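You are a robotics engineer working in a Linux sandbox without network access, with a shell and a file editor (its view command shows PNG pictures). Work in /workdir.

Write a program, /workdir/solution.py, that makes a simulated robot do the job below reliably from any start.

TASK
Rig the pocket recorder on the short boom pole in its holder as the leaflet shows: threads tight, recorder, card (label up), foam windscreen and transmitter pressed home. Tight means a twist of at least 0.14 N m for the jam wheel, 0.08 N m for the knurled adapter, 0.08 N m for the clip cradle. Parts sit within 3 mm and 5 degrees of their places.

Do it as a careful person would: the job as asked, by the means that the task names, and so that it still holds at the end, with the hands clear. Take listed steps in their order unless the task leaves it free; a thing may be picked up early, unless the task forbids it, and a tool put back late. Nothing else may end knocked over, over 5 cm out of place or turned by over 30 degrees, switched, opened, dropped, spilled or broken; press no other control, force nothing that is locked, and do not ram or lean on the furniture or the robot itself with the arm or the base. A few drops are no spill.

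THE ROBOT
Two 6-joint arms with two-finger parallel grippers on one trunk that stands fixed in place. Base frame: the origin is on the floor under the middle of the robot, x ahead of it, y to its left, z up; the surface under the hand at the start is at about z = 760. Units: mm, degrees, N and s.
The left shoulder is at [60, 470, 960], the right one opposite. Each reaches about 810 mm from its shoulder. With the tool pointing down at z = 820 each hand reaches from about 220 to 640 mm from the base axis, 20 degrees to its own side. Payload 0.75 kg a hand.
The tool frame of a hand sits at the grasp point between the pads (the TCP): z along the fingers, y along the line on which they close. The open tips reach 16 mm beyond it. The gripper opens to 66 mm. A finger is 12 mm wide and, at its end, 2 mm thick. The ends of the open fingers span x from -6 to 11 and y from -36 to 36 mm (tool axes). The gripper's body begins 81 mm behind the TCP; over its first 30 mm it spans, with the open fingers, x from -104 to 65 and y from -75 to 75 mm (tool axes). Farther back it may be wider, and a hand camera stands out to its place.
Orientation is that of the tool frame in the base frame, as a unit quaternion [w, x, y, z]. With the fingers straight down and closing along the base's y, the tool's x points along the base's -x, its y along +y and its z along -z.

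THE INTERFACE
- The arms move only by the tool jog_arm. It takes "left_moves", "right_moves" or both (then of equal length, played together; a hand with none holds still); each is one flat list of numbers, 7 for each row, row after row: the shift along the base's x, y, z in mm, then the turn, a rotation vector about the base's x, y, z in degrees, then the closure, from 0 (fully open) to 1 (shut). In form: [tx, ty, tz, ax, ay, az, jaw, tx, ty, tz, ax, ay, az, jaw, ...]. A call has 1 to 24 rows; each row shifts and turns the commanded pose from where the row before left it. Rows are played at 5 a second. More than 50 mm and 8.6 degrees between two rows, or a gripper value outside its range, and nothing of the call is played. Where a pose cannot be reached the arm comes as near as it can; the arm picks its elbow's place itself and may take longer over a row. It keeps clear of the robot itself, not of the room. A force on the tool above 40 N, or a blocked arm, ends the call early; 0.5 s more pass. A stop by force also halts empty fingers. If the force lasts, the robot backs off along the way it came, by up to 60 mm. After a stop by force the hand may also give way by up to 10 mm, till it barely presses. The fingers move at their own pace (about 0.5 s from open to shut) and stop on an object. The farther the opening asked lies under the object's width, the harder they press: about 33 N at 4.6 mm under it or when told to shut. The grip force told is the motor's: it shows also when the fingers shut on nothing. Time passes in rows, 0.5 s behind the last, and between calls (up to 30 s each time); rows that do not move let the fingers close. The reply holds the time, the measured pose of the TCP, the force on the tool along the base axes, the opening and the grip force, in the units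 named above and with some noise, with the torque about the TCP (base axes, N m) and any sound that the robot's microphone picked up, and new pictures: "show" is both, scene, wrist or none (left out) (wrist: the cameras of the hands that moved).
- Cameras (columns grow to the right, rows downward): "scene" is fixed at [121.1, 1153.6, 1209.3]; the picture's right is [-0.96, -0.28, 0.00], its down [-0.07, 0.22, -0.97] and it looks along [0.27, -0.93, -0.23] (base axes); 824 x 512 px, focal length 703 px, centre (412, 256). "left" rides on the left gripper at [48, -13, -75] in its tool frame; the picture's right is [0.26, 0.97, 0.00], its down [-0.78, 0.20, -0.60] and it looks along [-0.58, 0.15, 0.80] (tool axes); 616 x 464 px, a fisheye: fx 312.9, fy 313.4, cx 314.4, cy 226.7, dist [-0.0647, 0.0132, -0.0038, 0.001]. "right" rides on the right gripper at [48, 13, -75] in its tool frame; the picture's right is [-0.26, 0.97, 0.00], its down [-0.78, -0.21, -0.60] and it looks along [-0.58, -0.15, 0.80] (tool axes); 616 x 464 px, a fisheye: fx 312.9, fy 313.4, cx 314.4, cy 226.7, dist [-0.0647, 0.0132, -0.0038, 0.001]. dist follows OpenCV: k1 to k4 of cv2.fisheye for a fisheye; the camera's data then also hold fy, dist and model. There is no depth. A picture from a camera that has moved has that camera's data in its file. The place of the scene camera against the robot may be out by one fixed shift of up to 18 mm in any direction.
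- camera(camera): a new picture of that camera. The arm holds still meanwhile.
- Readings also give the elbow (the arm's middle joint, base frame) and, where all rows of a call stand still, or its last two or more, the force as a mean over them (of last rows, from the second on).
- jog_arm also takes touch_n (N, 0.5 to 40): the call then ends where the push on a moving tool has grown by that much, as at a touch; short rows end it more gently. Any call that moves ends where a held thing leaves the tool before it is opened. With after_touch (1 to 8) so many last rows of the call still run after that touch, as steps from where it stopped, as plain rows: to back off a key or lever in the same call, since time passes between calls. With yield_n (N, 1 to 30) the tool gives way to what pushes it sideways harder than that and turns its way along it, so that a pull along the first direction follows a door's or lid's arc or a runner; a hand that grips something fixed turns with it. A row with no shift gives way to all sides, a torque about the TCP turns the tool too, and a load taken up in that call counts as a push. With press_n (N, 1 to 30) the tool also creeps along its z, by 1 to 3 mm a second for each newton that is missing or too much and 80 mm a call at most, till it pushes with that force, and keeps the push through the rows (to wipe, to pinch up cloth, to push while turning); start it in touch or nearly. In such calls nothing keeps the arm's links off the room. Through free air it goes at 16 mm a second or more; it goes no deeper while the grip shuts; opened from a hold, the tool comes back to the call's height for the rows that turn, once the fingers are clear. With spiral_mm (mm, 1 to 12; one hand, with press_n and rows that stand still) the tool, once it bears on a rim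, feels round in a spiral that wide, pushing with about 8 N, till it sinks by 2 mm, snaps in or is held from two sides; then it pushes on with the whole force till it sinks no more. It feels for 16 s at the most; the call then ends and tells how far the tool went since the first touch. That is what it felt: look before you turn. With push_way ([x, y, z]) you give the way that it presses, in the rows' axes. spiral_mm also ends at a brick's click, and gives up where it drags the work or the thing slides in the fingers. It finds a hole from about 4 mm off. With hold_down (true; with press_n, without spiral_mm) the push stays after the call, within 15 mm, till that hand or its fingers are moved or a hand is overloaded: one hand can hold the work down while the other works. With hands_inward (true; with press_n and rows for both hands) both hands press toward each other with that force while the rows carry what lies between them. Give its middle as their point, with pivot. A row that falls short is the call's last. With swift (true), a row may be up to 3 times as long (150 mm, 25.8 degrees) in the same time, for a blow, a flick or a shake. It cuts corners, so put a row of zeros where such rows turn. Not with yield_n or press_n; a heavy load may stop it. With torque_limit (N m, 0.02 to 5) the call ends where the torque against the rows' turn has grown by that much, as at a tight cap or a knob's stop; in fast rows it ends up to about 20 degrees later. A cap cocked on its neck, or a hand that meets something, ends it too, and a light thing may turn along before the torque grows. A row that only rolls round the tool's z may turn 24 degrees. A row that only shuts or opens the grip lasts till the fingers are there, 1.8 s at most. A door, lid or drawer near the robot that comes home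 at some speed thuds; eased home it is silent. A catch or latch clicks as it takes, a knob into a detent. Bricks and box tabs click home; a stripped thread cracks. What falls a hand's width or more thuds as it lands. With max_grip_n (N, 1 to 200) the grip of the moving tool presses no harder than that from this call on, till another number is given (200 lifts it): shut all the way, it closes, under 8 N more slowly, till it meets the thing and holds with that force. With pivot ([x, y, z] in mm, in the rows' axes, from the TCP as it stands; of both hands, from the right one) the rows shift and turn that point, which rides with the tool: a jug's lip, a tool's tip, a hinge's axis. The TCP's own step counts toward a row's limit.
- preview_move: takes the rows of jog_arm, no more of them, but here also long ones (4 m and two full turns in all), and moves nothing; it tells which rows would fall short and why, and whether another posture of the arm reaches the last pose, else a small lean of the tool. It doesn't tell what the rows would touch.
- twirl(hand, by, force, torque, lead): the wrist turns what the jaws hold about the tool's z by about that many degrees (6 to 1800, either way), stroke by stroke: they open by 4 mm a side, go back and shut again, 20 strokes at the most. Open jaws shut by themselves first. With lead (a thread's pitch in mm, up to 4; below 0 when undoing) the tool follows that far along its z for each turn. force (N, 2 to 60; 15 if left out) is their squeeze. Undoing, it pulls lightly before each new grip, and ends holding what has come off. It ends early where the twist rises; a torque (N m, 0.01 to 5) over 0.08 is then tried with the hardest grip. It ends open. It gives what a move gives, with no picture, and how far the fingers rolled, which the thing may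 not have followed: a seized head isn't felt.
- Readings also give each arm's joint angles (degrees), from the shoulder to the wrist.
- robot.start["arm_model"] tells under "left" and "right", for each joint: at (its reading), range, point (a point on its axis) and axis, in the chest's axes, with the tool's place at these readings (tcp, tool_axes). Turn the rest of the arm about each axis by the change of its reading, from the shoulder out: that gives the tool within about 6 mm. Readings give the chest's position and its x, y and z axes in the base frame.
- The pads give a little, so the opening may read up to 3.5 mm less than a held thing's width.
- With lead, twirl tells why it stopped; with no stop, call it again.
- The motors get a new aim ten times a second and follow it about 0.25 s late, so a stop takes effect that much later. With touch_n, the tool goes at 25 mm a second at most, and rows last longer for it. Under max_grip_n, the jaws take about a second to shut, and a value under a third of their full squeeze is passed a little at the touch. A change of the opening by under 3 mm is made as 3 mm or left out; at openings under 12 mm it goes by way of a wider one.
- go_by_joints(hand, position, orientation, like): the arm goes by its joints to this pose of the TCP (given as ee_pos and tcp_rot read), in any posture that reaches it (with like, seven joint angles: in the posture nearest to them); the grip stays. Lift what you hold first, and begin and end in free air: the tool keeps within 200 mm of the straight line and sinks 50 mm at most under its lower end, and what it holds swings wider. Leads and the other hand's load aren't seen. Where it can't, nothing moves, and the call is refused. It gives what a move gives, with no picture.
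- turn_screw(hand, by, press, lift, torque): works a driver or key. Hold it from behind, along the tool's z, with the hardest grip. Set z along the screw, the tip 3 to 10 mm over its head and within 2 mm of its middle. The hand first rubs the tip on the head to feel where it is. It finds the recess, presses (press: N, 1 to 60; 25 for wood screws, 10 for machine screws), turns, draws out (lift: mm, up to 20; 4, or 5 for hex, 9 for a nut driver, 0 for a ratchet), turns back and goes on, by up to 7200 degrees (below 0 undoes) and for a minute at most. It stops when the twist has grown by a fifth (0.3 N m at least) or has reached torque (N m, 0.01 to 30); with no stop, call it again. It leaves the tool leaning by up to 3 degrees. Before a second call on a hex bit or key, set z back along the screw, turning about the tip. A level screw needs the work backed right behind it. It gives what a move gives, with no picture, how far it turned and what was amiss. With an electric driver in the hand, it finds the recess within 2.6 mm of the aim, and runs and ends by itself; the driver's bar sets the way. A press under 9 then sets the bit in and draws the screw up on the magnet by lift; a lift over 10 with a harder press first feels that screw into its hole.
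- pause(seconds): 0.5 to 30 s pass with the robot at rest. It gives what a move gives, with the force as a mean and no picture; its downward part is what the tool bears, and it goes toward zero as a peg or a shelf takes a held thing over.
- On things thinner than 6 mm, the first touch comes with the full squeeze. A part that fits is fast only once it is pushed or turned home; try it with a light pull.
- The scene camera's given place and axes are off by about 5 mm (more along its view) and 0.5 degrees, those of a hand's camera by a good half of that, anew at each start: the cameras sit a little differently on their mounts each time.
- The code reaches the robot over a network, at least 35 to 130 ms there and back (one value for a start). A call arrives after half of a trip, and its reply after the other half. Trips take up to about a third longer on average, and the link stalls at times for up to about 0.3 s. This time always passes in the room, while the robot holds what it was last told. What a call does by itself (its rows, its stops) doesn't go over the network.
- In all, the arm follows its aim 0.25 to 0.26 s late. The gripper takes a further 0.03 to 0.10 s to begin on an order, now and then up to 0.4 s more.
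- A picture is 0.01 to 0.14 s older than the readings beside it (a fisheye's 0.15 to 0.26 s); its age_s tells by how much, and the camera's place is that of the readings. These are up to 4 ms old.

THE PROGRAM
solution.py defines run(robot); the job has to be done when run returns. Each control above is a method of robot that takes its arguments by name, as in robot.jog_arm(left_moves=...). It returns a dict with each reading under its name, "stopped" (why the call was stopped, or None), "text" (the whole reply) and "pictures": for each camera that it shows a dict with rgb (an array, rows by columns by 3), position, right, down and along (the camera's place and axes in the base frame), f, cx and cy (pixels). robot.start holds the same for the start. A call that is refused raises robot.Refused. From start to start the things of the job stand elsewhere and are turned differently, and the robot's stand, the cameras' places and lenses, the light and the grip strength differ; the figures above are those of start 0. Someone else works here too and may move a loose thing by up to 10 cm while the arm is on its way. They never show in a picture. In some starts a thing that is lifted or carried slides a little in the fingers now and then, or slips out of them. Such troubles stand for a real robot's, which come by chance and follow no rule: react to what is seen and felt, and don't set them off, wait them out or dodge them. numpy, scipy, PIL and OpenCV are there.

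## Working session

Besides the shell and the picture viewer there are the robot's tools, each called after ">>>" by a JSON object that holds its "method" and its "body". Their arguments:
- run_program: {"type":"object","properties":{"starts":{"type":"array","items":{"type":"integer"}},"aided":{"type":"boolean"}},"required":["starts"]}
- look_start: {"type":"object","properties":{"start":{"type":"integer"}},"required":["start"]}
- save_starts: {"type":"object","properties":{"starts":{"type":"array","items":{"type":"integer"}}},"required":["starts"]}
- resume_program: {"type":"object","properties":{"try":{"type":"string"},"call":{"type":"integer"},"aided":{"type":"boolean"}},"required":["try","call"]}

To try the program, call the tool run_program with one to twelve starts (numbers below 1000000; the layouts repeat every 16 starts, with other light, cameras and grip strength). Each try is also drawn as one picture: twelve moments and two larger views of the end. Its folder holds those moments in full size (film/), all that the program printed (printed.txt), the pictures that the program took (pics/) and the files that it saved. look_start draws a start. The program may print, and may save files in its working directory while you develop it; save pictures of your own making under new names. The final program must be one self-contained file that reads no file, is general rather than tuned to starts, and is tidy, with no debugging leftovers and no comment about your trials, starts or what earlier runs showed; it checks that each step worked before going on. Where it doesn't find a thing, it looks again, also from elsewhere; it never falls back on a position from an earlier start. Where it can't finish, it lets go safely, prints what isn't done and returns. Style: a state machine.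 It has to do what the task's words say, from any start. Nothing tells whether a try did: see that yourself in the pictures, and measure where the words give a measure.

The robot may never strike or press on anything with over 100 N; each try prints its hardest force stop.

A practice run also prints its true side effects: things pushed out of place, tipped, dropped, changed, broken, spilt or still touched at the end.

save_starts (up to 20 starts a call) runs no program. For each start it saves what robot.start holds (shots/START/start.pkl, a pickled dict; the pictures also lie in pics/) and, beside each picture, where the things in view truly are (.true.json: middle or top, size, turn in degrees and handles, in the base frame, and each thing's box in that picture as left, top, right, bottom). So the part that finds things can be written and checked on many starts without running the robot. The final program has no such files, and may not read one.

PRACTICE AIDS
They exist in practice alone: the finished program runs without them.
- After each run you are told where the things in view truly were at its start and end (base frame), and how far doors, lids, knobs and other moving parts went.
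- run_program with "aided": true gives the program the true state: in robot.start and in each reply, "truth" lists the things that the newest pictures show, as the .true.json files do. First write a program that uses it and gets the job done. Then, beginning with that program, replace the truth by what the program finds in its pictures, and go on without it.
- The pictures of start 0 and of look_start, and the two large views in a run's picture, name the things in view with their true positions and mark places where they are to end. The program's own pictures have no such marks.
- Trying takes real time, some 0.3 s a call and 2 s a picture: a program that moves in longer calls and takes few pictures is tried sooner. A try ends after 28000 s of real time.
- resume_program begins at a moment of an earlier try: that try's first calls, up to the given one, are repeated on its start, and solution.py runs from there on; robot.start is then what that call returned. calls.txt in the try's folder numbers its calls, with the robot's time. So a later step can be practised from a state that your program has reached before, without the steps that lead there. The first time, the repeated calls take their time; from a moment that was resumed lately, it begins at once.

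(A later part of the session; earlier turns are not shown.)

>>> {"method": "run_program", "body": {"starts": [204,207,123,124,125,126,127,128,129,130,131,132], "aided": true}}

```text
start 204: the program ran to its end; ended at 1511 s after 1009 calls; force stops 0; side effects: none; picture: runs/060_start204/film.png
truly, at the start (base frame, mm): jam wheel middle [363.0, -15.0, 776.0], turned 65.0 degrees; knurled adapter middle [400.0, -200.0, 780.0], turned -104.0 degrees; clip cradle middle [359.0, 91.0, 791.0], turned 55.0 degrees; pocket recorder middle [332.0, -249.0, 786.0], turned -8.0 degrees; recorder card middle [338.0, -480.0, 789.0], turned -90.0 degrees; foam windscreen middle [488.0, -500.0, 792.0], turned -90.0 degrees; plug-in transmitter middle [325.0, -360.0, 779.0], turned -90.0 degrees; short boom pole middle [488.0, -42.0, 821.0], turned -180.0 degrees; work board middle [413.0, -200.0, 773.0], turned -90.0 degrees; fur windscreen middle [625.0, -252.0, 812.0], turned 11.0 degrees; leaflet middle [681.0, 112.0, 893.0], turned -89.0 degrees; level rocker middle [699.0, -285.0, 837.0], turned to -0.0 degrees (shut 0.0, open 8.0)
truly, at the end (base frame, mm): jam wheel middle [489.0, -200.0, 861.0], turned 124.0 degrees; knurled adapter middle [489.0, -200.0, 878.0], turned -60.0 degrees; clip cradle middle [489.0, -197.0, 902.0], turned -180.0 degrees; pocket recorder middle [489.0, -208.0, 918.0], turned -180.0 degrees; recorder card middle [470.0, -232.0, 919.0], turned 90.0 degrees; foam windscreen middle [489.0, -289.0, 918.0], turned -180.0 degrees; plug-in transmitter middle [489.0, -140.0, 922.0], turned 180.0 degrees; rail clamp middle [620.0, -730.0, 798.0], slid to -0.0 (shut -35.0, open 135.0); clapperboard middle [661.0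, 498.0, 770.0], turned -82.0 degrees
truly, parts that move: level rocker turns from 0 (shut) to 8 (open) degrees: -0 at the start, -0 to -0 on the way, -0 at the end; rail clamp slides from -35 (shut) to 135 (open) mm: -0 at the start, -0 to -0 on the way, -0 at the end; clapper stick turns from 0 (shut) to 45 (open) degrees: 0 at the start, 0 to 0 on the way, 0 at the end; cable tie strap turns from 0 (shut) to 80 (open) degrees: -0 at the start, -0 to -0 on the way, -0 at the end; small lock collar turns from 0 (shut) to 120 (open) degrees: 0 at the start, 0 to 0 on the way, 0 at the end; big lock collar turns from 0 (shut) to 120 (open) degrees: 0 at the start, 0 to 0 on the way, 0 at the end; lock wheel turns from 0 (shut) to 180 (open) degrees: 0 at the start, 0 to 0 on the way, 0 at the end; desk stand clutch turns from 0 (shut) to 120 (open) degrees: 0 at the start, 0 to 0 on the way, 0 at the end
set in the recorder: the recorder slipped out of the fingers
The recorder is rigged.

start 207: the program ran to its end; ended at 1461 s after 918 calls; force stops 0; side effects: none; picture: runs/060_start207/film.png
truly, at the start (base frame, mm): jam wheel middle [330.0, -239.0, 776.0], turned -105.0 degrees; knurled adapter middle [251.0, -115.0, 780.0], turned 70.0 degrees; clip cradle middle [292.0, 65.0, 790.0], turned -109.0 degrees; pocket recorder middle [406.0, -345.0, 786.0], turned -38.0 degrees; recorder card middle [288.0, -480.0, 789.0], turned -90.0 degrees; foam windscreen middle [438.0, -500.0, 792.0], turned -90.0 degrees; plug-in transmitter middle [275.0, -360.0, 779.0], turned -90.0 degrees; clapperboard middle [604.0, 510.0, 770.0], turned -82.0 degrees; work board middle [363.0, -200.0, 773.0], turned -90.0 degrees; clapper stick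 middle [712.0, 526.0, 769.0], turned to 0.0 degrees (shut 0.0, open 45.0); fur windscreen middle [564.0, -240.0, 812.0], turned 11.0 degrees; short boom pole middle [438.0, -43.0, 821.0], turned 180.0 degrees
truly, at the end (base frame, mm): jam wheel middle [439.0, -200.0, 861.0], turned 101.0 degrees; knurled adapter middle [439.0, -200.0, 878.0], turned 159.0 degrees; clip cradle middle [439.0, -198.0, 902.0], turned -180.0 degrees; pocket recorder middle [439.0, -209.0, 918.0], turned 180.0 degrees; recorder card middle [421.0, -232.0, 919.0], turned 90.0 degrees; foam windscreen middle [439.0, -289.0, 918.0], turned 180.0 degrees; plug-in transmitter middle [439.0, -141.0, 922.0], turned 180.0 degrees; rail clamp middle [570.0, -730.0, 798.0], slid to -0.0 (shut -35.0, open 135.0); clapperboard middle [604.0, 510.0, 770.0], turned -82.0 degrees; work board middle [363.0, -200.0, 773.0], turned -90.0 degrees
truly, parts that move: clapper stick turns from 0 (shut) to 45 (open) degrees: 0 at the start, 0 to 0 on the way, 0 at the end; rail clamp slides from -35 (shut) to 135 (open) mm: -0 at the start, -0 to -0 on the way, -0 at the end; cable tie strap turns from 0 (shut) to 80 (open) degrees: -0 at the start, -0 to -0 on the way, -0 at the end; lock wheel turns from 0 (shut) to 180 (open) degrees: 0 at the start, 0 to 0 on the way, 0 at the end; small lock collar turns from 0 (shut) to 120 (open) degrees: 0 at the start, 0 to 0 on the way, 0 at the end; desk stand clutch turns from 0 (shut) to 120 (open) degrees: 0 at the start, 0 to 0 on the way, 0 at the end; desk stand column slides from 0 (shut) to 65 (open) mm: -0 at the start, -0 to -0 on the way, -0 at the end; red wing screw turns from 0 (shut) to 120 (open) degrees: 0 at the start, 0 to 0 on the way, 0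 at the end
The recorder is rigged.

start 123: the program ran to its end; ended at 1655 s after 1015 calls; force stops 0; side effects: none; picture: runs/060_start123/film.png
truly, at the start (base frame, mm): jam wheel middle [293.0, -74.0, 776.0], turned -134.0 degrees; knurled adapter middle [325.0, -160.0, 780.0], turned -6.0 degrees; clip cradle middle [284.0, 64.0, 790.0], turned -56.0 degrees; pocket recorder middle [380.0, -334.0, 786.0], turned -177.0 degrees; recorder card middle [288.0, -480.0, 789.0], turned -90.0 degrees; foam windscreen middle [438.0, -500.0, 792.0], turned -90.0 degrees; plug-in transmitter middle [275.0, -360.0, 779.0], turned -90.0 degrees; short boom pole middle [438.0, -43.0, 821.0], turned 180.0 degrees; work board middle [363.0, -200.0, 773.0], turned -90.0 degrees; leaflet middle [623.0, 90.0, 893.0], turned -88.0 degrees; fur windscreen middle [572.0, -275.0, 812.0], turned 12.0 degrees; level rocker middle [646.0, -307.0, 837.0], turned to -0.0 degrees (shut 0.0, open 8.0); card flap middle [674.0, -317.0, 836.0], turned to 0.9 degrees (shut 0.0, open 140.0); record key middle [669.0, -329.0, 821.0], slid to -0.0 (shut 0.0, open 1.0); audio recorder middle [661.0, -306.0, 801.0], turned 12.0 degrees; play key middle [668.0, -329.0, 801.0], slid to -0.0 (shut 0.0, open 1.0)
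truly, at the end (base frame, mm): jam wheel middle [441.0, -200.0, 861.0], turned -89.0 degrees; knurled adapter middle [441.0, -200.0, 878.0], turned -168.0 degrees; clip cradle middle [441.0, -198.0, 902.0], turned -180.0 degrees; pocket recorder middle [440.0, -209.0, 918.0], turned 180.0 degrees; recorder card middle [422.0, -232.0, 919.0], turned 90.0 degrees; foam windscreen middle [440.0, -289.0, 918.0], turned 180.0 degrees; plug-in transmitter middle [441.0, -140.0, 922.0], turned 180.0 degrees; rail clamp middle [570.0, -730.0, 798.0], slid to -0.0 (shut -35.0, open 135.0); clapperboard middle [600.0, 476.0, 770.0], turned -81.0 degrees; fur windscreen middle [572.0, -275.0, 812.0], turned 12.0 degrees; work board middle [364.0, -200.0, 773.0], turned -90.0 degrees
truly, parts that move: level rocker turns from 0 (shut) to 8 (open) degrees: -0 at the start, -0 to -0 on the way, -0 at the end; card flap turns from 0 (shut) to 140 (open) degrees: 0.9 at the start, 0.9 to 0.9 on the way, 0.9 at the end; record key slides from 0 (shut) to 1 (open) mm: -0 at the start, -0 to -0 on the way, -0 at the end; play key slides from 0 (shut) to 1 (open) mm: -0 at the start, -0 to -0 on the way, -0 at the end; rail clamp slides from -35 (shut) to 135 (open) mm: -0 at the start, -0 to -0 on the way, -0 at the end; red wing screw turns from 0 (shut) to 120 (open) degrees: 0 at the start, 0 to 0 on the way, 0 at the end; big lock collar turns from 0 (shut) to 120 (open) degrees: 0 at the start, 0 to 0 on the way, 0 at the end; small lock collar turns from 0 (shut) to 120 (open) degrees: 0 at the start, 0 to 0 on the way, 0 at the end
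start the cradle: the cradle has slid in the fingers
press the card home: the card is not home
The recorder is rigged.

start 124: the program ran to its end; ended at 1463 s after 956 calls; force stops 0; side effects: none; picture: runs/060_start124/film.png
truly, at the start (base frame, mm): jam wheel middle [363.0, -15.0, 776.0], turned 65.0 degrees; knurled adapter middle [400.0, -200.0, 780.0], turned -104.0 degrees; clip cradle middle [359.0, 91.0, 791.0], turned 55.0 degrees; pocket recorder middle [332.0, -249.0, 786.0], turned -8.0 degrees; recorder card middle [338.0, -480.0, 789.0], turned -90.0 degrees; foam windscreen middle [488.0, -500.0, 792.0], turned -90.0 degrees; plug-in transmitter middle [325.0, -360.0, 779.0], turned -90.0 degrees; short boom pole middle [488.0, -42.0, 821.0], turned -180.0 degrees; work board middle [413.0, -200.0, 773.0], turned -90.0 degrees; leaflet middle [681.0, 112.0, 893.0], turned -89.0 degrees; fur windscreen middle [625.0, -252.0, 812.0], turned 11.0 degrees
truly, at the end (base frame, mm): jam wheel middle [488.0, -200.0, 861.0], turned 114.0 degrees; knurled adapter middle [488.0, -200.0, 878.0], turned 166.0 degrees; clip cradle middle [488.0, -198.0, 902.0], turned -180.0 degrees; pocket recorder middle [488.0, -209.0, 918.0], turned -180.0 degrees; recorder card middle [469.0, -232.0, 919.0], turned 90.0 degrees; foam windscreen middle [488.0, -289.0, 918.0], turned -180.0 degrees; plug-in transmitter middle [487.0, -141.0, 922.0], turned 180.0 degrees; rail clamp middle [620.0, -730.0, 798.0], slid to -0.0 (shut -35.0, open 135.0); clapperboard middle [661.0, 498.0, 770.0], turned -82.0 degrees
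truly, parts that move: rail clamp slides from -35 (shut) to 135 (open) mm: -0 at the start, -0 to -0 on the way, -0 at the end; lock wheel turns from 0 (shut) to 180 (open) degrees: 0 at the start, 0 to 0 on the way, 0 at the end; card flap turns from 0 (shut) to 140 (open) degrees: 0.9 at the start, 0.9 to 0.9 on the way, 0.9 at the end; desk stand clutch turns from 0 (shut) to 120 (open) degrees: 0 at the start, 0 to 0 on the way, 0 at the end; play key slides from 0 (shut) to 1 (open) mm: -0 at the start, -0 to -0 on the way, -0 at the end; stop key slides from 0 (shut) to 1 (open) mm: -0 at the start, -0 to -0 on the way, -0 at the end; power switch slides from 0 (shut) to 9 (open) mm: 0 at the start, 0 to 0 on the way, 0 at the end; cable tie strap turns from 0 (shut) to 80 (open) degrees: -0 at the start, -0 to -0 on the way, -0 at the end
The recorder is rigged.

start 125: the program ran to its end; ended at 1205 s after 801 calls; force stops 0; side effects: none; picture: runs/060_start125/film.png
truly, at the start (base frame, mm): jam wheel middle [305.0, 82.0, 776.0], turned 114.0 degrees; knurled adapter middle [329.0, -155.0, 780.0], turned 38.0 degrees; clip cradle middle [299.0, 224.0, 791.0], turned 101.0 degrees; pocket recorder middle [384.0, -533.0, 786.0], turned -73.0 degrees; recorder card middle [288.0, -430.0, 789.0], turned -90.0 degrees; foam windscreen middle [438.0, -450.0, 792.0], turned -90.0 degrees; plug-in transmitter middle [275.0, -310.0, 779.0], turned -90.0 degrees; short boom pole middle [438.0, 8.0, 821.0], turned -180.0 degrees; work board middle [363.0, -150.0, 773.0], turned -90.0 degrees; leaflet middle [641.0, 125.0, 893.0], turned -88.0 degrees; fur windscreen middle [592.0, -241.0, 812.0], turned 12.0 degrees; card flap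 middle [694.0, -282.0, 836.0], turned to 0.9 degrees (shut 0.0, open 140.0); record key middle [689.0, -294.0, 821.0], slid to -0.0 (shut 0.0, open 1.0); audio recorder middle [681.0, -271.0, 801.0], turned 12.0 degrees; play key middle [688.0, -294.0, 801.0], slid to -0.0 (shut 0.0, open 1.0)
truly, at the end (base frame, mm): jam wheel middle [440.0, -150.0, 861.0], turned -172.0 degrees; knurled adapter middle [440.0, -150.0, 878.0], turned 159.0 degrees; clip cradle middle [439.0, -147.0, 902.0], turned -177.0 degrees; pocket recorder middle [440.0, -158.0, 918.0], turned -176.0 degrees; recorder card middle [403.0, -198.0, 782.0], turned -68.0 degrees; foam windscreen middle [438.0, -450.0, 792.0], turned -90.0 degrees; plug-in transmitter middle [275.0, -310.0, 779.0], turned -90.0 degrees; rail clamp middle [570.0, -680.0, 798.0], slid to -0.0 (shut -35.0, open 135.0); red wing screw middle [570.0, -737.0, 796.0], turned to 0.0 degrees (shut 0.0, open 120.0); clapperboard middle [615.0, 510.0, 770.0], turned -81.0 degrees
truly, parts that move: card flap turns from 0 (shut) to 140 (open) degrees: 0.9 at the start, 0.9 to 0.9 on the way, 0.9 at the end; record key slides from 0 (shut) to 1 (open) mm: -0 at the start, -0 to -0 on the way, -0 at the end; play key slides from 0 (shut) to 1 (open) mm: -0 at the start, -0 to -0 on the way, -0 at the end; rail clamp slides from -35 (shut) to 135 (open) mm: -0 at the start, -0 to -0 on the way, -0 at the end; clapper stick turns from 0 (shut) to 45 (open) degrees: 0 at the start, 0 to 0 on the way, 0 at the end; big lock collar turns from 0 (shut) to 120 (open) degrees: 0 at the start, 0 to 0 on the way, 0 at the end; cable tie strap turns from 0 (shut) to 80 (open) degrees: -0 at the start, -0 to -0 on the way, -0 at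 the end; small lock collar turns from 0 (shut) to 120 (open) degrees: 0 at the start, 0 to 0 on the way, 0 at the end
set in the card: the card did not go into its place
set in the card: no hand can turn the cradle
set in the card: no hand can turn the cradle
set in the card: no hand can turn the cradle
set in the card: no hand can turn the cradle
set in the card: no hand can turn the cradle
set in the card: no hand can turn the cradle
set in the card: no hand can turn the cradle
set in the card: no hand can turn the cradle
set in the card: no hand can turn the cradle
Not done: set in the card, press the card home, set on the foam, press the foam home, set in the transmitter, press the transmitter home, leave the rig tight

start 126: the program ran to its end; ended at 1796 s after 1165 calls; force stops 0; side effects: none; picture: runs/060_start126/film.png
truly, at the start (base frame, mm): jam wheel middle [326.0, 4.0, 776.0], turned -43.0 degrees; knurled adapter middle [478.0, -138.0, 780.0], turned 137.0 degrees; clip cradle middle [352.0, 209.0, 791.0], turned 108.0 degrees; pocket recorder middle [358.0, -99.0, 786.0], turned -139.0 degrees; recorder card middle [338.0, -330.0, 789.0], turned -90.0 degrees; foam windscreen middle [488.0, -350.0, 792.0], turned -90.0 degrees; plug-in transmitter middle [325.0, -210.0, 779.0], turned -90.0 degrees; work board middle [413.0, -50.0, 773.0], turned -90.0 degrees; short boom pole middle [488.0, 107.0, 821.0], turned 180.0 degrees; fur windscreen middle [644.0, -126.0, 812.0], turned 13.0 degrees; card flap middle [746.0, -167.0, 836.0], turned to 0.9 degrees (shut 0.0, open 140.0); audio recorder middle [733.0, -156.0, 801.0], turned 13.0 degrees; lock wheel middle [749.0, -104.0, 800.0], turned to 0.0 degrees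 (shut 0.0, open 180.0); recorder cradle middle [757.0, -150.0, 800.0], turned 13.0 degrees
truly, at the end (base frame, mm): jam wheel middle [491.0, -49.0, 861.0], turned 34.0 degrees; knurled adapter middle [491.0, -49.0, 878.0], turned -168.0 degrees; clip cradle middle [491.0, -47.0, 902.0], turned 179.0 degrees; pocket recorder middle [491.0, -58.0, 918.0], turned 179.0 degrees; recorder card middle [471.0, -81.0, 919.0], turned 89.0 degrees; foam windscreen middle [489.0, -138.0, 918.0], turned 179.0 degrees; plug-in transmitter middle [492.0, 10.0, 922.0], turned 179.0 degrees; rail clamp middle [620.0, -580.0, 798.0], slid to -0.0 (shut -35.0, open 135.0); desk stand clutch middle [660.0, -810.0, 886.0], turned to 0.0 degrees (shut 0.0, open 120.0); desk stand column middle [660.0, -810.0, 868.0], slid to -0.0 (shut 0.0, open 65.0)
truly, parts that move: card flap turns from 0 (shut) to 140 (open) degrees: 0.9 at the start, 0.9 to 0.9 on the way, 0.9 at the end; lock wheel turns from 0 (shut) to 180 (open) degrees: 0 at the start, 0 to 0 on the way, 0 at the end; rail clamp slides from -35 (shut) to 135 (open) mm: -0 at the start, -0 to -0 on the way, -0 at the end; desk stand clutch turns from 0 (shut) to 120 (open) degrees: 0 at the start, 0 to 0 on the way, 0 at the end; desk stand column slides from 0 (shut) to 65 (open) mm: -0 at the start, -0 to -0 on the way, -0 at the end; clapper stick turns from 0 (shut) to 45 (open) degrees: 0 at the start, 0 to 0 on the way, 0 at the end; cable tie strap turns from 0 (shut) to 80 (open) degrees: -0 at the start, -0 to -0 on the way, -0 at the end; red wing screw turns from 0 (shut) to 120 (open) degrees: 0 at the start, 0 to 0 on the way, 0 at the end
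start the cradle: the cradle has slid in the fingers
The recorder is rigged.

start 127: the program ran to its end; ended at 110 s after 111 calls; force stops 0; side effects: none; picture: runs/060_start127/film.png
truly, at the start (base frame, mm): jam wheel middle [330.0, -239.0, 776.0], turned -105.0 degrees; knurled adapter middle [251.0, -115.0, 780.0], turned 70.0 degrees; clip cradle middle [292.0, 65.0, 790.0], turned -109.0 degrees; pocket recorder middle [406.0, -345.0, 786.0], turned -38.0 degrees; recorder card middle [288.0, -480.0, 789.0], turned -90.0 degrees; foam windscreen middle [438.0, -500.0, 792.0], turned -90.0 degrees; plug-in transmitter middle [275.0, -360.0, 779.0], turned -90.0 degrees; clapperboard middle [604.0, 510.0, 770.0], turned -82.0 degrees; fur windscreen middle [564.0, -240.0, 812.0], turned 11.0 degrees; work board middle [363.0, -200.0, 773.0], turned -90.0 degrees; level rocker middle [639.0, -273.0, 837.0], turned to -0.0 degrees (shut 0.0, open 8.0); record key middle [661.0, -295.0, 821.0], slid to -0.0 (shut 0.0, open 1.0); card flap middle [666.0, -283.0, 836.0], turned to 0.9 degrees (shut 0.0, open 140.0); play key middle [660.0, -296.0, 801.0], slid to -0.0 (shut 0.0, open 1.0); audio recorder middle [653.0, -272.0, 801.0], turned 11.0 degrees; clapper stick middle [712.0, 526.0, 769.0], turned to 0.0 degrees (shut 0.0, open 45.0)
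truly, at the end (base frame, mm): jam wheel middle [330.0, -239.0, 776.0], turned -105.0 degrees; knurled adapter middle [251.0, -115.0, 780.0], turned 70.0 degrees; clip cradle middle [292.0, 65.0, 790.0], turned -109.0 degrees; pocket recorder middle [406.0, -345.0, 786.0], turned -38.0 degrees; recorder card middle [288.0, -480.0, 789.0], turned -90.0 degrees; foam windscreen middle [438.0, -500.0, 792.0], turned -90.0 degrees; plug-in transmitter middle [275.0, -360.0, 779.0], turned -90.0 degrees; rail clamp middle [570.0, -730.0, 798.0], slid to -0.0 (shut -35.0, open 135.0); clapperboard middle [604.0, 510.0, 770.0], turned -82.0 degrees; work board middle [363.0, -200.0, 773.0], turned -90.0 degrees
truly, parts that move: level rocker turns from 0 (shut) to 8 (open) degrees: -0 at the start, -0 to -0 on the way, -0 at the end; record key slides from 0 (shut) to 1 (open) mm: -0 at the start, -0 to -0 on the way, -0 at the end; card flap turns from 0 (shut) to 140 (open) degrees: 0.9 at the start, 0.9 to 0.9 on the way, 0.9 at the end; play key slides from 0 (shut) to 1 (open) mm: -0 at the start, -0 to -0 on the way, -0 at the end; clapper stick turns from 0 (shut) to 45 (open) degrees: 0 at the start, 0 to 0 on the way, 0 at the end; rail clamp slides from -35 (shut) to 135 (open) mm: -0 at the start, -0 to -0 on the way, -0 at the end
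on the way to a view: the left arm was stopped: None
on the way to a view: the left arm was stopped: None
on the way to a view: the left arm was stopped: None
find the parts: no place to look from
on the way to a view: the left arm was stopped: None
on the way to a view: the left arm was stopped: None
on the way to a view: the left arm was stopped: None
find the parts: no place to look from
on the way to a view: the left arm was stopped: None
on the way to a view: the left arm was stopped: None
on the way to a view: the left arm was stopped: None
find the parts: no place to look from
on the way to a view: the left arm was stopped: None
on the way to a view: the left arm was stopped: None
on the way to a view: the left arm was stopped: None
find the parts: no place to look from
on the way to a view: the left arm was stopped: None
on the way to a view: the left arm was stopped: None
on the way to a view: the left arm was stopped: None
find the parts: no place to look from
on the way to a view: the left arm was stopped: None
on the way to a view: the left arm was stopped: None
on the way to a view: the left arm was stopped: None
find the parts: no place to look from
on the way to a view: the left arm was stopped: None
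on the way to a view: the left arm was stopped: None
on the way to a view: the left arm was stopped: None
find the parts: no place to look from
on the way to a view: the left arm was stopped: None
on the way to a view: the left arm was stopped: None
on the way to a view: the left arm was stopped: None
find the parts: no place to look from
on the way to a view: the left arm was stopped: None
on the way to a view: the left arm was stopped: None
on the way to a view: the left arm was stopped: None
find the parts: no place to look from
on the way to a view: the left arm was stopped: None
on the way to a view: the left arm was stopped: None
on the way to a view: the left arm was stopped: None
find the parts: no place to look from
Not done: find the parts, start the wheel, tighten the wheel, start the adapter, tighten the adapter, start the cradle, tighten the cradle, set in the recorder, press the recorder home, set in the card, press the card home, set on the foam, press the foam home, set in the transmitter, press the transmitter home, leave the rig tight

start 128: the program ran to its end; ended at 2631 s after 1430 calls; force stops 0; side effects: none; picture: runs/060_start128/film.png
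truly, at the start (base frame, mm): jam wheel middle [437.0, -171.0, 776.0], turned -14.0 degrees; knurled adapter middle [365.0, 81.0, 780.0], turned -100.0 degrees; clip cradle middle [408.0, 174.0, 790.0], turned -81.0 degrees; pocket recorder middle [422.0, -29.0, 786.0], turned -19.0 degrees; recorder card middle [388.0, -380.0, 789.0], turned -90.0 degrees; foam windscreen middle [538.0, -400.0, 792.0], turned -90.0 degrees; plug-in transmitter middle [375.0, -260.0, 779.0], turned -90.0 degrees; short boom pole middle [538.0, 57.0, 821.0], turned 180.0 degrees; work board middle [463.0, -100.0, 773.0], turned -90.0 degrees; fur windscreen middle [670.0, -181.0, 812.0], turned 12.0 degrees; leaflet middle [723.0, 184.0, 893.0], turned -88.0 degrees; card flap middle [772.0, -223.0, 836.0], turned to 0.9 degrees (shut 0.0, open 140.0)
truly, at the end (base frame, mm): jam wheel middle [540.0, -100.0, 861.0], turned 57.0 degrees; knurled adapter middle [540.0, -100.0, 878.0], turned -119.0 degrees; clip cradle middle [540.0, -98.0, 902.0], turned -180.0 degrees; pocket recorder middle [539.0, -109.0, 918.0], turned 179.0 degrees; recorder card middle [521.0, -132.0, 919.0], turned 89.0 degrees; foam windscreen middle [538.0, -189.0, 918.0], turned 179.0 degrees; plug-in transmitter middle [540.0, -41.0, 922.0], turned 179.0 degrees; rail clamp middle [670.0, -630.0, 798.0], slid to -0.0 (shut -35.0, open 135.0)
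truly, parts that move: card flap turns from 0 (shut) to 140 (open) degrees: 0.9 at the start, 0.9 to 0.9 on the way, 0.9 at the end; rail clamp slides from -35 (shut) to 135 (open) mm: -0 at the start, -0 to -0 on the way, -0 at the end; clapper stick turns from 0 (shut) to 45 (open) degrees: 0 at the start, 0 to 0 on the way, 0 at the end; cable tie strap turns from 0 (shut) to 80 (open) degrees: -0 at the start, -0 to -0 on the way, -0 at the end; lock wheel turns from 0 (shut) to 180 (open) degrees: 0 at the start, 0 to 0 on the way, 0 at the end; red wing screw turns from 0 (shut) to 120 (open) degrees: 0 at the start, 0 to 0 on the way, 0 at the end; desk stand clutch turns from 0 (shut) to 120 (open) degrees: 0 at the start, 0 to 0 on the way, 0 at the end; desk stand column slides from 0 (shut) to 65 (open) mm: -0 at the start, -0 to -0 on the way, -0 at the end
start the cradle: the cradle slipped out of the fingers
start the cradle: the cradle was not found
start the cradle: the cradle is no longer where it was
The recorder is rigged.

start 129: the program ran to its end; ended at 1430 s after 940 calls; force stops 0; side effects: none; picture: runs/060_start129/film.png
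truly, at the start (base frame, mm): jam wheel middle [395.0, -178.0, 776.0], turned 3.0 degrees; knurled adapter middle [371.0, 249.0, 780.0], turned 47.0 degrees; clip cradle middle [382.0, 147.0, 791.0], turned 16.0 degrees; pocket recorder middle [455.0, -500.0, 786.0], turned 75.0 degrees; recorder card middle [338.0, -380.0, 789.0], turned -90.0 degrees; foam windscreen middle [488.0, -400.0, 792.0], turned -90.0 degrees; plug-in transmitter middle [325.0, -260.0, 779.0], turned -90.0 degrees; short boom pole middle [488.0, 57.0, 821.0], turned 180.0 degrees; work board middle [413.0, -100.0, 773.0], turned -90.0 degrees; fur windscreen middle [633.0, -142.0, 812.0], turned 12.0 degrees; leaflet middle [687.0, 222.0, 893.0], turned -88.0 degrees; audio recorder middle [722.0, -174.0, 801.0], turned 12.0 degrees; lock wheel middle [739.0, -123.0, 800.0], turned to 0.0 degrees (shut 0.0, open 180.0)
truly, at the end (base frame, mm): jam wheel middle [490.0, -100.0, 861.0], turned 65.0 degrees; knurled adapter middle [490.0, -100.0, 878.0], turned -161.0 degrees; clip cradle middle [490.0, -97.0, 902.0], turned 180.0 degrees; pocket recorder middle [490.0, -108.0, 918.0], turned -180.0 degrees; recorder card middle [472.0, -132.0, 919.0], turned 90.0 degrees; foam windscreen middle [490.0, -189.0, 918.0], turned -180.0 degrees; plug-in transmitter middle [490.0, -40.0, 922.0], turned 180.0 degrees; rail clamp middle [620.0, -630.0, 798.0], slid to -0.0 (shut -35.0, open 135.0); clapperboard middle [666.0, 608.0, 770.0], turned -81.0 degrees
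truly, parts that move: lock wheel turns from 0 (shut) to 180 (open) degrees: 0 at the start, 0 to 0 on the way, 0 at the end; rail clamp slides from -35 (shut) to 135 (open) mm: -0 at the start, -0 to -0 on the way, -0 at the end; big lock collar turns from 0 (shut) to 120 (open) degrees: 0 at the start, 0 to 0 on the way, 0 at the end; small lock collar turns from 0 (shut) to 120 (open) degrees: 0 at the start, 0 to 0 on the way, 0 at the end; cable tie strap turns from 0 (shut) to 80 (open) degrees: -0 at the start, -0 to -0 on the way, -0 at the end; record key slides from 0 (shut) to 1 (open) mm: -0 at the start, -0 to -0 on the way, -0 at the end; play key slides from 0 (shut) to 1 (open) mm: -0 at the start, -0 to -0 on the way, -0 at the end; stop key slides from 0 (shut) to 1 (open) mm: -0 at the start, -0 to -0 on the way, -0 at the end
The recorder is rigged.

start 130: the program ran to its end; ended at 1731 s after 1114 calls; force stops 0; side effects: none; picture: runs/060_start130/film.png
truly, at the start (base frame, mm): jam wheel middle [328.0, 138.0, 776.0], turned -132.0 degrees; knurled adapter middle [340.0, -85.0, 780.0], turned -173.0 degrees; clip cradle middle [346.0, 280.0, 790.0], turned -90.0 degrees; pocket recorder middle [471.0, -148.0, 786.0], turned 24.0 degrees; recorder card middle [338.0, -280.0, 789.0], turned -90.0 degrees; foam windscreen middle [488.0, -300.0, 792.0], turned -90.0 degrees; plug-in transmitter middle [325.0, -160.0, 779.0], turned -90.0 degrees; short boom pole middle [488.0, 157.0, 821.0], turned 180.0 degrees; work board middle [413.0, 0.0, 773.0], turned -90.0 degrees; fur windscreen middle [633.0, -55.0, 812.0], turned 13.0 degrees; leaflet middle [680.0, 311.0, 893.0], turned -87.0 degrees; audio recorder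 middle [723.0, -85.0, 801.0], turned 13.0 degrees; card flap middle [736.0, -96.0, 836.0], turned to 0.9 degrees (shut 0.0, open 140.0)
truly, at the end (base frame, mm): jam wheel middle [489.0, 0.0, 861.0], turned -144.0 degrees; knurled adapter middle [489.0, 0.0, 878.0], turned -151.0 degrees; clip cradle middle [489.0, 2.0, 902.0], turned -180.0 degrees; pocket recorder middle [489.0, -9.0, 918.0], turned 180.0 degrees; foam windscreen middle [489.0, -89.0, 918.0], turned 180.0 degrees; plug-in transmitter middle [489.0, 59.0, 922.0], turned 180.0 degrees; rail clamp middle [620.0, -530.0, 798.0], slid to -0.0 (shut -35.0, open 135.0); desk stand clutch middle [660.0, -760.0, 886.0], turned to 0.0 degrees (shut 0.0, open 120.0); desk stand column middle [660.0, -760.0, 868.0], slid to -0.0 (shut 0.0, open 65.0)
truly, parts that move: card flap turns from 0 (shut) to 140 (open) degrees: 0.9 at the start, 0.9 to 0.9 on the way, 0.9 at the end; rail clamp slides from -35 (shut) to 135 (open) mm: -0 at the start, -0 to -0 on the way, -0 at the end; desk stand clutch turns from 0 (shut) to 120 (open) degrees: 0 at the start, 0 to 0 on the way, 0 at the end; clapper stick turns from 0 (shut) to 45 (open) degrees: 0 at the start, 0 to 0 on the way, 0 at the end; lock wheel turns from 0 (shut) to 180 (open) degrees: 0 at the start, 0 to 0 on the way, 0 at the end; cable tie strap turns from 0 (shut) to 80 (open) degrees: -0 at the start, -0 to -0 on the way, -0 at the end; red wing screw turns from 0 (shut) to 120 (open) degrees: 0 at the start, 0 to 0 on the way, 0 at the end; stop key slides from 0 (shut) to 1 (open) mm: -0 at the start, -0 to -0 on the way, -0 at the end
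The recorder is rigged.

start 131: the program ran to its end; ended at 1419 s after 935 calls; force stops 0; side effects: none; picture: runs/060_start131/film.png
truly, at the start (base frame, mm): jam wheel middle [368.0, -124.0, 776.0], turned 106.0 degrees; knurled adapter middle [397.0, -190.0, 780.0], turned 5.0 degrees; clip cradle middle [360.0, 206.0, 791.0], turned -140.0 degrees; pocket recorder middle [391.0, -541.0, 786.0], turned 76.0 degrees; recorder card middle [338.0, -430.0, 789.0], turned -90.0 degrees; foam windscreen middle [488.0, -450.0, 792.0], turned -90.0 degrees; plug-in transmitter middle [325.0, -310.0, 779.0], turned -90.0 degrees; short boom pole middle [488.0, 8.0, 821.0], turned -180.0 degrees; work board middle [413.0, -150.0, 773.0], turned -90.0 degrees; fur windscreen middle [657.0, -197.0, 812.0], turned 14.0 degrees
truly, at the end (base frame, mm): jam wheel middle [490.0, -150.0, 861.0], turned 108.0 degrees; knurled adapter middle [490.0, -150.0, 878.0], turned -70.0 degrees; clip cradle middle [490.0, -147.0, 902.0], turned -180.0 degrees; pocket recorder middle [490.0, -159.0, 918.0], turned 180.0 degrees; recorder card middle [471.0, -182.0, 919.0], turned 90.0 degrees; foam windscreen middle [490.0, -239.0, 918.0], turned 180.0 degrees; plug-in transmitter middle [490.0, -91.0, 922.0], turned 180.0 degrees; rail clamp middle [620.0, -680.0, 798.0], slid to -0.0 (shut -35.0, open 135.0); clapperboard middle [663.0, 554.0, 770.0], turned -79.0 degrees
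truly, parts that move: rail clamp slides from -35 (shut) to 135 (open) mm: -0 at the start, -0 to -0 on the way, -0 at the end; clapper stick turns from 0 (shut) to 45 (open) degrees: 0 at the start, 0 to 0 on the way, 0 at the end; lock wheel turns from 0 (shut) to 180 (open) degrees: 0 at the start, 0 to 0 on the way, 0 at the end; cable tie strap turns from 0 (shut) to 80 (open) degrees: -0 at the start, -0 to -0 on the way, -0 at the end; card flap turns from 0 (shut) to 140 (open) degrees: 0.9 at the start, 0.9 to 0.9 on the way, 0.9 at the end; desk stand clutch turns from 0 (shut) to 120 (open) degrees: 0 at the start, 0 to 0 on the way, 0 at the end; record key slides from 0 (shut) to 1 (open) mm: -0 at the start, -0 to -0 on the way, -0 at the end; red wing screw turns from 0 (shut) to 120 (open) degrees: 0 at the start, 0 to 0 on the way, 0 at the end
The recorder is rigged.

start 132: the program ran to its end; ended at 1498 s after 998 calls; force stops 0; side effects: none; picture: runs/060_start132/film.png
truly, at the start (base frame, mm): jam wheel middle [335.0, 183.0, 776.0], turned -141.0 degrees; knurled adapter middle [260.0, 136.0, 780.0], turned 18.0 degrees; clip cradle middle [276.0, 324.0, 791.0], turned -11.0 degrees; pocket recorder middle [414.0, -220.0, 786.0], turned 142.0 degrees; recorder card middle [288.0, -330.0, 789.0], turned -90.0 degrees; foam windscreen middle [438.0, -350.0, 792.0], turned -90.0 degrees; plug-in transmitter middle [275.0, -210.0, 779.0], turned -90.0 degrees; work board middle [363.0, -50.0, 773.0], turned -90.0 degrees; short boom pole middle [438.0, 107.0, 821.0], turned 180.0 degrees; fur windscreen middle [570.0, -73.0, 812.0], turned 12.0 degrees; leaflet middle [624.0, 291.0, 893.0], turned -88.0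 degrees; card flap middle [672.0, -116.0, 836.0], turned to 0.9 degrees (shut 0.0, open 140.0); audio recorder middle [659.0, -105.0, 801.0], turned 12.0 degrees; lock wheel middle [676.0, -54.0, 800.0], turned to 0.0 degrees (shut 0.0, open 180.0); recorder cradle middle [683.0, -100.0, 800.0], turned 12.0 degrees; microphone cable middle [714.0, 1.0, 810.0]
truly, at the end (base frame, mm): jam wheel middle [439.0, -50.0, 861.0], turned 98.0 degrees; knurled adapter middle [439.0, -50.0, 878.0], turned -177.0 degrees; clip cradle middle [439.0, -47.0, 902.0], turned -180.0 degrees; pocket recorder middle [439.0, -58.0, 918.0], turned -180.0 degrees; recorder card middle [420.0, -82.0, 919.0], turned 90.0 degrees; foam windscreen middle [439.0, -139.0, 918.0], turned -180.0 degrees; plug-in transmitter middle [439.0, 10.0, 922.0], turned -180.0 degrees; rail clamp middle [570.0, -580.0, 798.0], slid to -0.0 (shut -35.0, open 135.0); desk stand clutch middle [610.0, -810.0, 886.0], turned to 0.0 degrees (shut 0.0, open 120.0); desk stand column middle [610.0, -810.0, 868.0], slid to -0.0 (shut 0.0, open 65.0); leaflet middle [624.0, 291.0, 893.0], turned -88.0 degrees
truly, parts that move: card flap turns from 0 (shut) to 140 (open) degrees: 0.9 at the start, 0.9 to 0.9 on the way, 0.9 at the end; lock wheel turns from 0 (shut) to 180 (open) degrees: 0 at the start, 0 to 0 on the way, 0 at the end; rail clamp slides from -35 (shut) to 135 (open) mm: -0 at the start, -0 to -0 on the way, -0 at the end; desk stand clutch turns from 0 (shut) to 120 (open) degrees: 0 at the start, 0 to 0 on the way, 0 at the end; desk stand column slides from 0 (shut) to 65 (open) mm: -0 at the start, -0 to -0 on the way, -0 at the end; clapper stick turns from 0 (shut) to 45 (open) degrees: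 0 at the start, 0 to 0 on the way, 0 at the end; big lock collar turns from 0 (shut) to 120 (open) degrees: 0 at the start, 0 to 0 on the way, 0 at the end; cable tie strap turns from 0 (shut) to 80 (open) degrees: -0 at the start, -0 to -0 on the way, -0 at the end
The recorder is rigged.
```

```bash
cd /workdir; head -24 runs/060_start127/notes.txt | cut -c1-420; echo; cat src/10_geometry.py | sed -n 95,183p
```

```text
CHECKPOINT 0 find the parts
   call 2 jog_arm None ["left hand out of reach, approached as far as the arm can: row 12 (row 12: the arm would meet the robot's body; short by 8.0 mm and 2.0 degrees)"]
   call 4 jog_arm None ["left hand out of reach, approached as far as the arm can: row 2 (row 2: the arm would meet the robot's body; short by 31.0 mm and 4.0 degrees)"]
   call 6 jog_arm None ["left hand out of reach, approached as far as the arm can: row 2 (row 2: the arm would meet the robot's body; short by 32.0 mm and 4.0 degrees)"]
TROUBLE 7 find the parts no place to look from 
CHECKPOINT 12 find the parts
   call 13 jog_arm None ["left hand out of reach, approached as far as the arm can: row 3 (row 3: the arm would meet the robot's body; short by 23.0 mm and 1.0 degrees)"]
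   call 15 jog_arm None ["left hand out of reach, approached as far as the arm can: row 2 (row 2: the arm would meet the robot's body; short by 35.0 mm and 6.0 degrees)"]
   call 17 jog_arm None ["left hand out of reach, approached as far as the arm can: row 2 (row 2: the arm would meet the robot's body; short by 18.0 mm and 2.0 degrees)"]
TROUBLE 18 find the parts no place to look from 
CHECKPOINT 23 find the parts
   call 24 jog_arm None ["left hand out of reach, approached as far as the arm can: row 4 (row 4: the arm would meet the robot's body; short by 16.0 mm and 4.0 degrees)"]
   call 26 jog_arm None ["left hand out of reach, approached as far as the arm can: row 4 (row 4: the arm would meet the robot's body; short by 8.0 mm and 6.0 degrees)"]
   call 28 jog_arm None ["left hand out of reach, approached as far as the arm can: row 2 (row 2: the arm would meet the robot's body; short by 13.0 mm and 6.0 degrees)"]
TROUBLE 29 find the parts no place to look from 
CHECKPOINT 34 find the parts
   call 35 jog_arm None ["left hand out of reach, approached as far as the arm can: row 6 (row 6: the arm would meet the robot's body; short by 8.0 mm and 4.0 degrees)"]
   call 37 jog_arm None ["left hand out of reach, approached as far as the arm can: row 2 (row 2: the arm would meet the robot's body; short by 12.0 mm and 6.0 degrees)"]
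   call 39 jog_arm None ["left hand out of reach, approached as far as the arm can: row 2 (row 2: the arm would meet the robot's body; short by 27.0 mm and 4.0 degrees)"]
TROUBLE 40 find the parts no place to look from 
CHECKPOINT 45 find the parts
   call 46 jog_arm None ["left hand out of reach, approached as far as the arm can: row 3 (row 3: the arm would meet the robot's body; short by 18.0 mm and 2.0 degrees)"]
   call 48 jog_arm None ["left hand out of reach, approached as far as the arm can: row 2 (row 2: the arm would meet the robot's body; short by 13.0 mm and 7.0 degrees)"]
   call 50 jog_arm None ["left hand out of reach, approached as far as the arm can: row 2 (row 2: the arm would meet the robot's body; short by 25.0 mm and 3.0 degrees)"]



def step_to(frame, other):
    """The six numbers that nudge one frame into another."""
    local = inverse(frame) @ other
    return np.r_[local[:3, 3], turn_of(local[:3, :3])]


def swung(frame, centre, vector):
    """A frame turned about a point by a rotation vector."""
    return pose(centre, turn(vector)) @ pose(-np.asarray(centre, float)) @ frame


def flat(x, y, z, yaw):
    return pose((x, y, z), about(2, yaw))


def yaw_of(frame):
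    return math.degrees(math.atan2(frame[1, 0], frame[0, 0]))


def jacobian(function, x, delta=0.01):
    value = function(x)
    return value, np.stack([(function(x + delta * e) - value) / delta for e in np.eye(len(x))], axis=-1)


class Kinematics:
    """Closed-form model of one arm. Both arms use the joint signs of an arm whose roll axes point outward."""
    JOINTS = [0, 1, 3, 4, 5, 6]

    def __init__(self, model, chest):
        at = np.array(model["at"])[self.JOINTS]
        points = np.array(model["point"])[self.JOINTS] + np.array(chest)
        axes = np.array(model["axis"])[self.JOINTS]
        self.sign = np.ones(6)
        self.sign[0] = np.sign(axes[0, 2])
        self.sign[3] = np.sign(axes[3] @ (points[4] - points[2]))
        self.sign[5] = np.sign(axes[5] @ np.array(model["tool_axes"][2]))
        self.limits = np.sort(np.array(model["range"])[self.JOINTS] * self.sign[:, None], axis=1)
        self.shoulder = points[1]
        upper = points[2] - points[1]
        self.upper, self.fore = norm(upper), norm(points[4] - points[2])
        self.tool = norm(np.array(model["tcp"]) + np.array(chest) - points[4])
        heading = math.radians(at[0] * self.sign[0])
        ahead = upper[0] * math.cos(heading) + upper[1] * math.sin(heading)
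        self.crank = math.degrees(math.atan2(ahead, upper[2])) - at[1]

    def elbow_and_wrist(self, q):
        waist = about(2, q[..., 0])
        elbow = self.shoulder + self.upper * (waist @ about(1, q[..., 1] + self.crank))[..., 2]
        forearm = waist @ about(1, q[..., 1] + q[..., 2])
        return elbow, elbow + self.fore * forearm[..., 2], forearm

    def forward(self, q):
        _, wrist, forearm = self.elbow_and_wrist(q)
        rotation = forearm @ about(2, q[..., 3]) @ about(1, q[..., 4]) @ about(2, q[..., 5])
        return pose(wrist + self.tool * rotation[..., 2], rotation)

    def backward(self, frame):
        """Joint angles for tool frames, always with the wrist bent the same way. Beyond reach the arm is stretched."""
        rotation = frame[..., :3, :3]
        reach = frame[..., :3, 3] - self.tool * rotation[..., 2] - self.shoulder
        cosine = (norm(reach) ** 2 - self.upper ** 2 - self.fore ** 2) / (2 * self.upper * self.fore)
        bend = np.arccos(np.clip(cosine, -1.0, 1.0))
        waist = np.degrees(np.arctan2(reach[..., 1], reach[..., 0]))
        lift = np.degrees(np.arctan2(norm(reach[..., :2]), reach[..., 2])
                          - np.arctan2(self.fore * np.sin(bend), self.upper + self.fore * np.cos(bend))) - self.crank
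        elbow = np.degrees(bend) + self.crank
        rest = np.swapaxes(about(2, waist) @ about(1, lift + elbow), -1, -2) @ rotation
        roll = np.degrees(np.arctan2(rest[..., 1, 2], rest[..., 0, 2]))
        pitch = np.degrees(np.arccos(np.clip(rest[..., 2, 2], -1.0, 1.0)))
        spin = np.degrees(np.arctan2(rest[..., 2, 1], -rest[..., 2, 0]))
        return np.stack([waist, lift, elbow, roll, pitch, spin], axis=-1)

    def slack(self, q):
        """Degrees to the nearest joint limit; elbow and wrist count from bends that still steer well."""
        margin = np.minimum(q - self.limits[:, 0], self.limits[:, 1] - q).min(axis=-1)
        return np.minimum(margin, np.minimum(q[..., 2] - self.crank - 16.0, q[..., 4] - 10.0))

    def read(self, reply, side):
        """Joint angles from all the rounded readings of a reply."""
        coarse = np.array(reply[side + "_joint angles"])[self.JOINTS] * self.sign
        w, x, y, z = reply[side + "_tcp_rot"]
        told = pose(reply[side + "_ee_pos"], Rotation.from_quat([x, y, z, w]).as_matrix())
        weight = np.array([10.0, 10.0, 10.0, 15.0, 15.0, 15.0])
        error, slope = jacobian(lambda q: step_to(told, self.forward(q)) * weight, coarse)
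        return coarse - np.linalg.solve(slope.T @ slope + 20.0 ** 2 * np.eye(6), slope.T @ error)
```

```bash
cd /workdir; sed -n '/CHECKPOINT.*set in the card/,$p' runs/060_start125/notes.txt | grep -v "tight/wide" | cut -c1-170 | head -110; sed -n '/def cradle_to_turn/,$p' src/80_rigging.py
```

```text
CHECKPOINT 681 set in the card
look 78 call 684 right True [-0.2 -1.4 -0.4  0.1 -0.   0. ]
look 79 call 687 right True [ 0.3 -0.3  0.2 -0.2  0.1  0. ]
find card 239 (array([ -74.8, -281.6,   -0.7]), array([0., 0., 1.]), 0.54, 'TRUTH [ 0.3 -1.7 -2.7] tilt 0/0')
look 80 call 690 right True [-0.6 -1.6 -1.   0.2 -0.1  0.1]
squarely 0.52
front 0.7047619047619048
plan card right grip [ 0.  0. -1.] [-1.  0. -0.] 2.1 direct None
look 81 call 693 right True [-0.8 -0.8 -0.5  0.  -0.1 -0. ]
refit card [ 2.  -0.7  0.  -2.3  0.1  0.1] 0.66 1.0 TRUTH [0.3 0.3 0.2] tilt 1/0
take card [ 0.8  1.3  0.6 -0.   0.1  0.2] [-0.4 -0.3  2.3]
look 82 call 704 right True [-0.   0.1 -0.1 -0.  -0.1 -0. ]
inspect card [-0.7 -0.1 -0.1 -0.1  0.8 -0. ] 0.6 0.4 0.9 TRUTH [-0.6 -0.7  0. ] tilt 2/2
look 83 call 708 right True [0.9 0.4 1.5 0.3 0.2 0.1]
inspect card [-0.3  0.2 -0.1  0.3  0.1  0. ] 0.67 0.4 0.9 TRUTH [ 0.4 -0.6  0.9] tilt 90/90
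sight [ 1.9  0.3 -0.4 -0.  -0.  -0. ] 0.45 0.5
look 84 call 711 right True [ 0.5 -0.4  0.7  0.2  0.2  0. ]
inspect card [ 3.9 -1.3  5.4 -1.9 -3.7  0.5] 0.61 0.26 0.9 TRUTH [-5.  -3.4 -0.1] tilt 87/90
sight [ 0.6  0.1  0.2 -0.  -0.  -0. ] 0.48 0.49
look 85 call 717 right True [ 0.3  0.2  0.2 -0.  -0.1  0. ]
inspect card [-0.8 -0.4 -1.  -1.6 -5.  -0.9] 0.7 0.31 0.9 TRUTH [-4.  -0.8 -0.2] tilt 87/91
sight [-0.2 -0.3 -0.1 -0.1 -0.  -0. ] 0.37 0.42
near 721 [ 0.5  0.1 29.7 -1.  -1.   0.1] F [-1.  -2.5  0.3] 0.9
enter 0 0 722 [-1.3  0.3 25.  -0.9 -0.1  0.1] F [-5.4 -3.3  0.6] 0.9
enter 0 0 723 [-1.2  0.8 25.1 -0.9 -0.1 -0.2] F [-1.5  0.   1.3] 0.9
enter 0.45 0 724 [ 0.6  0.9 25.  -0.9 -0.6 -0.3] F [-1.4 -2.1  1.5] 0.9
enter 1.5 0 725 [ 0.5  1.  24.9 -0.9 -0.6 -0.3] F [-3.9 -2.5  1.1] 0.9
enter 1.5 1 726 [ 0.8  0.3 24.6 -1.  -0.8  0.2] F [-3.3 -0.7  2.1] 0.9
enter 1.5 2 727 [-0.4 -1.3 23.6 -1.5 -0.5 -0.2] F [-1.8 -0.6  0.5] 0.9
enter 1.5 2 728 [-0.1 -1.3 22.8 -1.4 -0.5  0.2] F [-1.5  0.5 -1.3] 0.9
enter 1.5 2 729 [-1.7 -1.3 22.8 -1.4 -0.3 -0.3] F [-3.6 -1.  -0.8] 0.9
enter 2.1 1 730 [-1.4 -1.3 22.5 -1.4 -0.4  0.1] F [-5.6 -0.8 -1.4] 0.9
enter 2.1 0 731 [-1.2 -1.3 22.5 -1.3 -0.5  0.1] F [-5.1 -1.   1.1] 0.9
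enter 2.1 0 732 [-1.2 -1.3 22.5 -1.3 -0.5  0.1] F [-2.3  1.2 -2.4] 0.9
look 86 call 737 right True [ 0.1 -0.6  0.9  0.1  0.1  0. ]
inspect card [ 2.  -0.1  0.1 -0.2 -2.3 -0.3] 0.73 0.28 0.9 TRUTH [-4.  -2.9 -0. ] tilt 89/93
sight [-0.4  0.  -0.   0.  -0.   0. ] 0.29 0.44
TROUBLE 737 set in the card the card did not go into its place 
   TRUE recorder card [388.0, -181.0, 919.0] 99.0 93
CHECKPOINT 738 set in the card
look 87 call 742 right False [ 0.1  0.2  0.1  0.  -0.  -0. ]
inspect card [ 0.   0.1 -0.1  0.1 -0.3 -0.1] 0.64 0.27 0.9 TRUTH [-4.   3.1  0.9] tilt 89/85
   call 749 jog_arm None ['heard: thud']
look 88 call 752 right True [ 1.2 -0.2  0.3  0.1  0.2 -0. ]
look 89 call 755 right True [ 0.1 -0.2  0.3 -0.1  0.2 -0.1]
recorder [ 0.1 -1.2  0.6 -0.3 -0.2 -0. ] -176.2 0.67 stack [76.7  0.5] 0.72
TROUBLE 755 set in the card no hand can turn the cradle 
   TRUE recorder card [403.0, -198.0, 782.0] -68.0 90
CHECKPOINT 760 set in the card
TROUBLE 760 set in the card no hand can turn the cradle 
   TRUE recorder card [403.0, -198.0, 782.0] -68.0 90
CHECKPOINT 765 set in the card
TROUBLE 765 set in the card no hand can turn the cradle 
   TRUE recorder card [403.0, -198.0, 782.0] -68.0 90
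CHECKPOINT 770 set in the card
TROUBLE 770 set in the card no hand can turn the cradle 
   TRUE recorder card [403.0, -198.0, 782.0] -68.0 90
CHECKPOINT 775 set in the card
TROUBLE 775 set in the card no hand can turn the cradle 
   TRUE recorder card [403.0, -198.0, 782.0] -68.0 90
CHECKPOINT 780 set in the card
TROUBLE 780 set in the card no hand can turn the cradle 
   TRUE recorder card [403.0, -198.0, 782.0] -68.0 90
CHECKPOINT 785 set in the card
TROUBLE 785 set in the card no hand can turn the cradle 
   TRUE recorder card [403.0, -198.0, 782.0] -68.0 90
CHECKPOINT 790 set in the card
TROUBLE 790 set in the card no hand can turn the cradle 
   TRUE recorder card [403.0, -198.0, 782.0] -68.0 90
CHECKPOINT 795 set in the card
TROUBLE 795 set in the card no hand can turn the cradle 
    def cradle_to_turn(self):
        """The count of what the cradle has still to turn, corrected by how it was last seen."""
        self.to_turn["cradle"] += wrap(yaw_of(self.parts["cradle"]) - self.stop_yaw - self.to_turn["cradle"])
        return self.to_turn["cradle"]

    def crank(self, riders):
        """Drive the cradle round with the shut finger tips against the outside of a wing, till it stands a firm push."""
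        def place(left):
            return self.on_stud(thread.home + thread.pitch * max(0.0, left) / 360.0, self.stop_yaw + left)

        def at(left, shift=np.zeros(3)):
            return pinches(apply(place(left), CRANK_SPOT + shift), rotation, CRANK_BITE)

        thread, tip = THREADS["cradle"], np.array([PAD, 0.0, TIP - CRANK_BITE])
        self.free_hands()
        hand, rotation = self.crank_grip(riders)
        left, outward = self.cradle_to_turn() + 40.0, unit(CRANK_SPOT * (1, 1, 0))
        note('crank', hand.side, 'lean', round(180 - tilt_of(pose(rotation=rotation))), 'left', left)
        self.travel(hand, hand.calibration.joints(at(left, 30.0 * EZ)), 0.0)
        hand.look()
        hand.settle(at(left, 18.0 * EZ), tip, across=1.5)
        hand.slide(at(left), 5.0)
        force, crept, trim = 2.0, 0.0, np.zeros(3)
        while force <= CRANK_FORCE:
            if left < -500.0:
                raise Lost("the cradle did not come tight")
            ahead = left - np.array([0.5, 1.0]) * (2.0 if force > 2.0 else 12.0 if left > 20.0 else 7.0)
            push = -force * about(2, self.stop_yaw + ahead + 15.0)[:, :, 0]
            hand.follow(hand.joints(np.array([at(angle, trim) for angle in ahead])), free=False, rest=int(force > 2.0),
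                        strain=hand.strain(tip, push))
            spot = apply(inverse(place(left)) @ hand.tool, tip)
            gone = math.degrees(np.angle(complex(*CRANK_SPOT[:2]) / complex(*spot[:2])))
            missed = (norm(CRANK_SPOT[:2]) - norm(spot[:2])) * outward + (CRANK_SPOT[2] - spot[2]) * EZ
            trim = np.clip(0.8 * trim + 0.4 * missed, -3.0, 3.0)
            if force > 2.0 or gone < 3.0 or norm(missed) > 3.5: note('crank', CALLS[0], round(left), round(gone, 1), force, round(missed @ outward, 1), round(missed[2], 1), hand.force)
            left, crept = left - gone, crept + gone
            self.to_turn["cradle"] = min(left, self.to_turn["cradle"])
            if gone > (3.0 if force == 2.0 else 6.0) or crept > 15.0:
                force, crept = 2.0, 0.0
            elif force == 2.0 or gone < 1.5:
                force += 2.5
        hand.relax()
        hand.slide(at(left + 20.0), 4.0)
        hand.slide(shifted(hand.tool, 30.0 * EZ))
        change = place(self.to_turn["cradle"]) @ inverse(self.parts["cradle"])
        for name in riders:
            self.parts[name] = change @ self.parts[name]

    def tighten_cradle(self):
        """The cradle is tight when it stands the push after all its turns, down on the adapter."""
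        self.measure_height("cradle")
        self.crank(("cradle",))
        height, left = self.measure_height("cradle"), self.cradle_to_turn()
        if height > 3.0 or (left > 20.0 and (height > 0.8 or abs(wrap(left)) > 20.0)):
            raise Trouble("the cradle is not at its stop")
        self.stop_yaw, self.to_turn["cradle"] = yaw_of(self.parts["cradle"]), 0.0
        self.parts["cradle"][2, 3] = THREADS["cradle"].home
```

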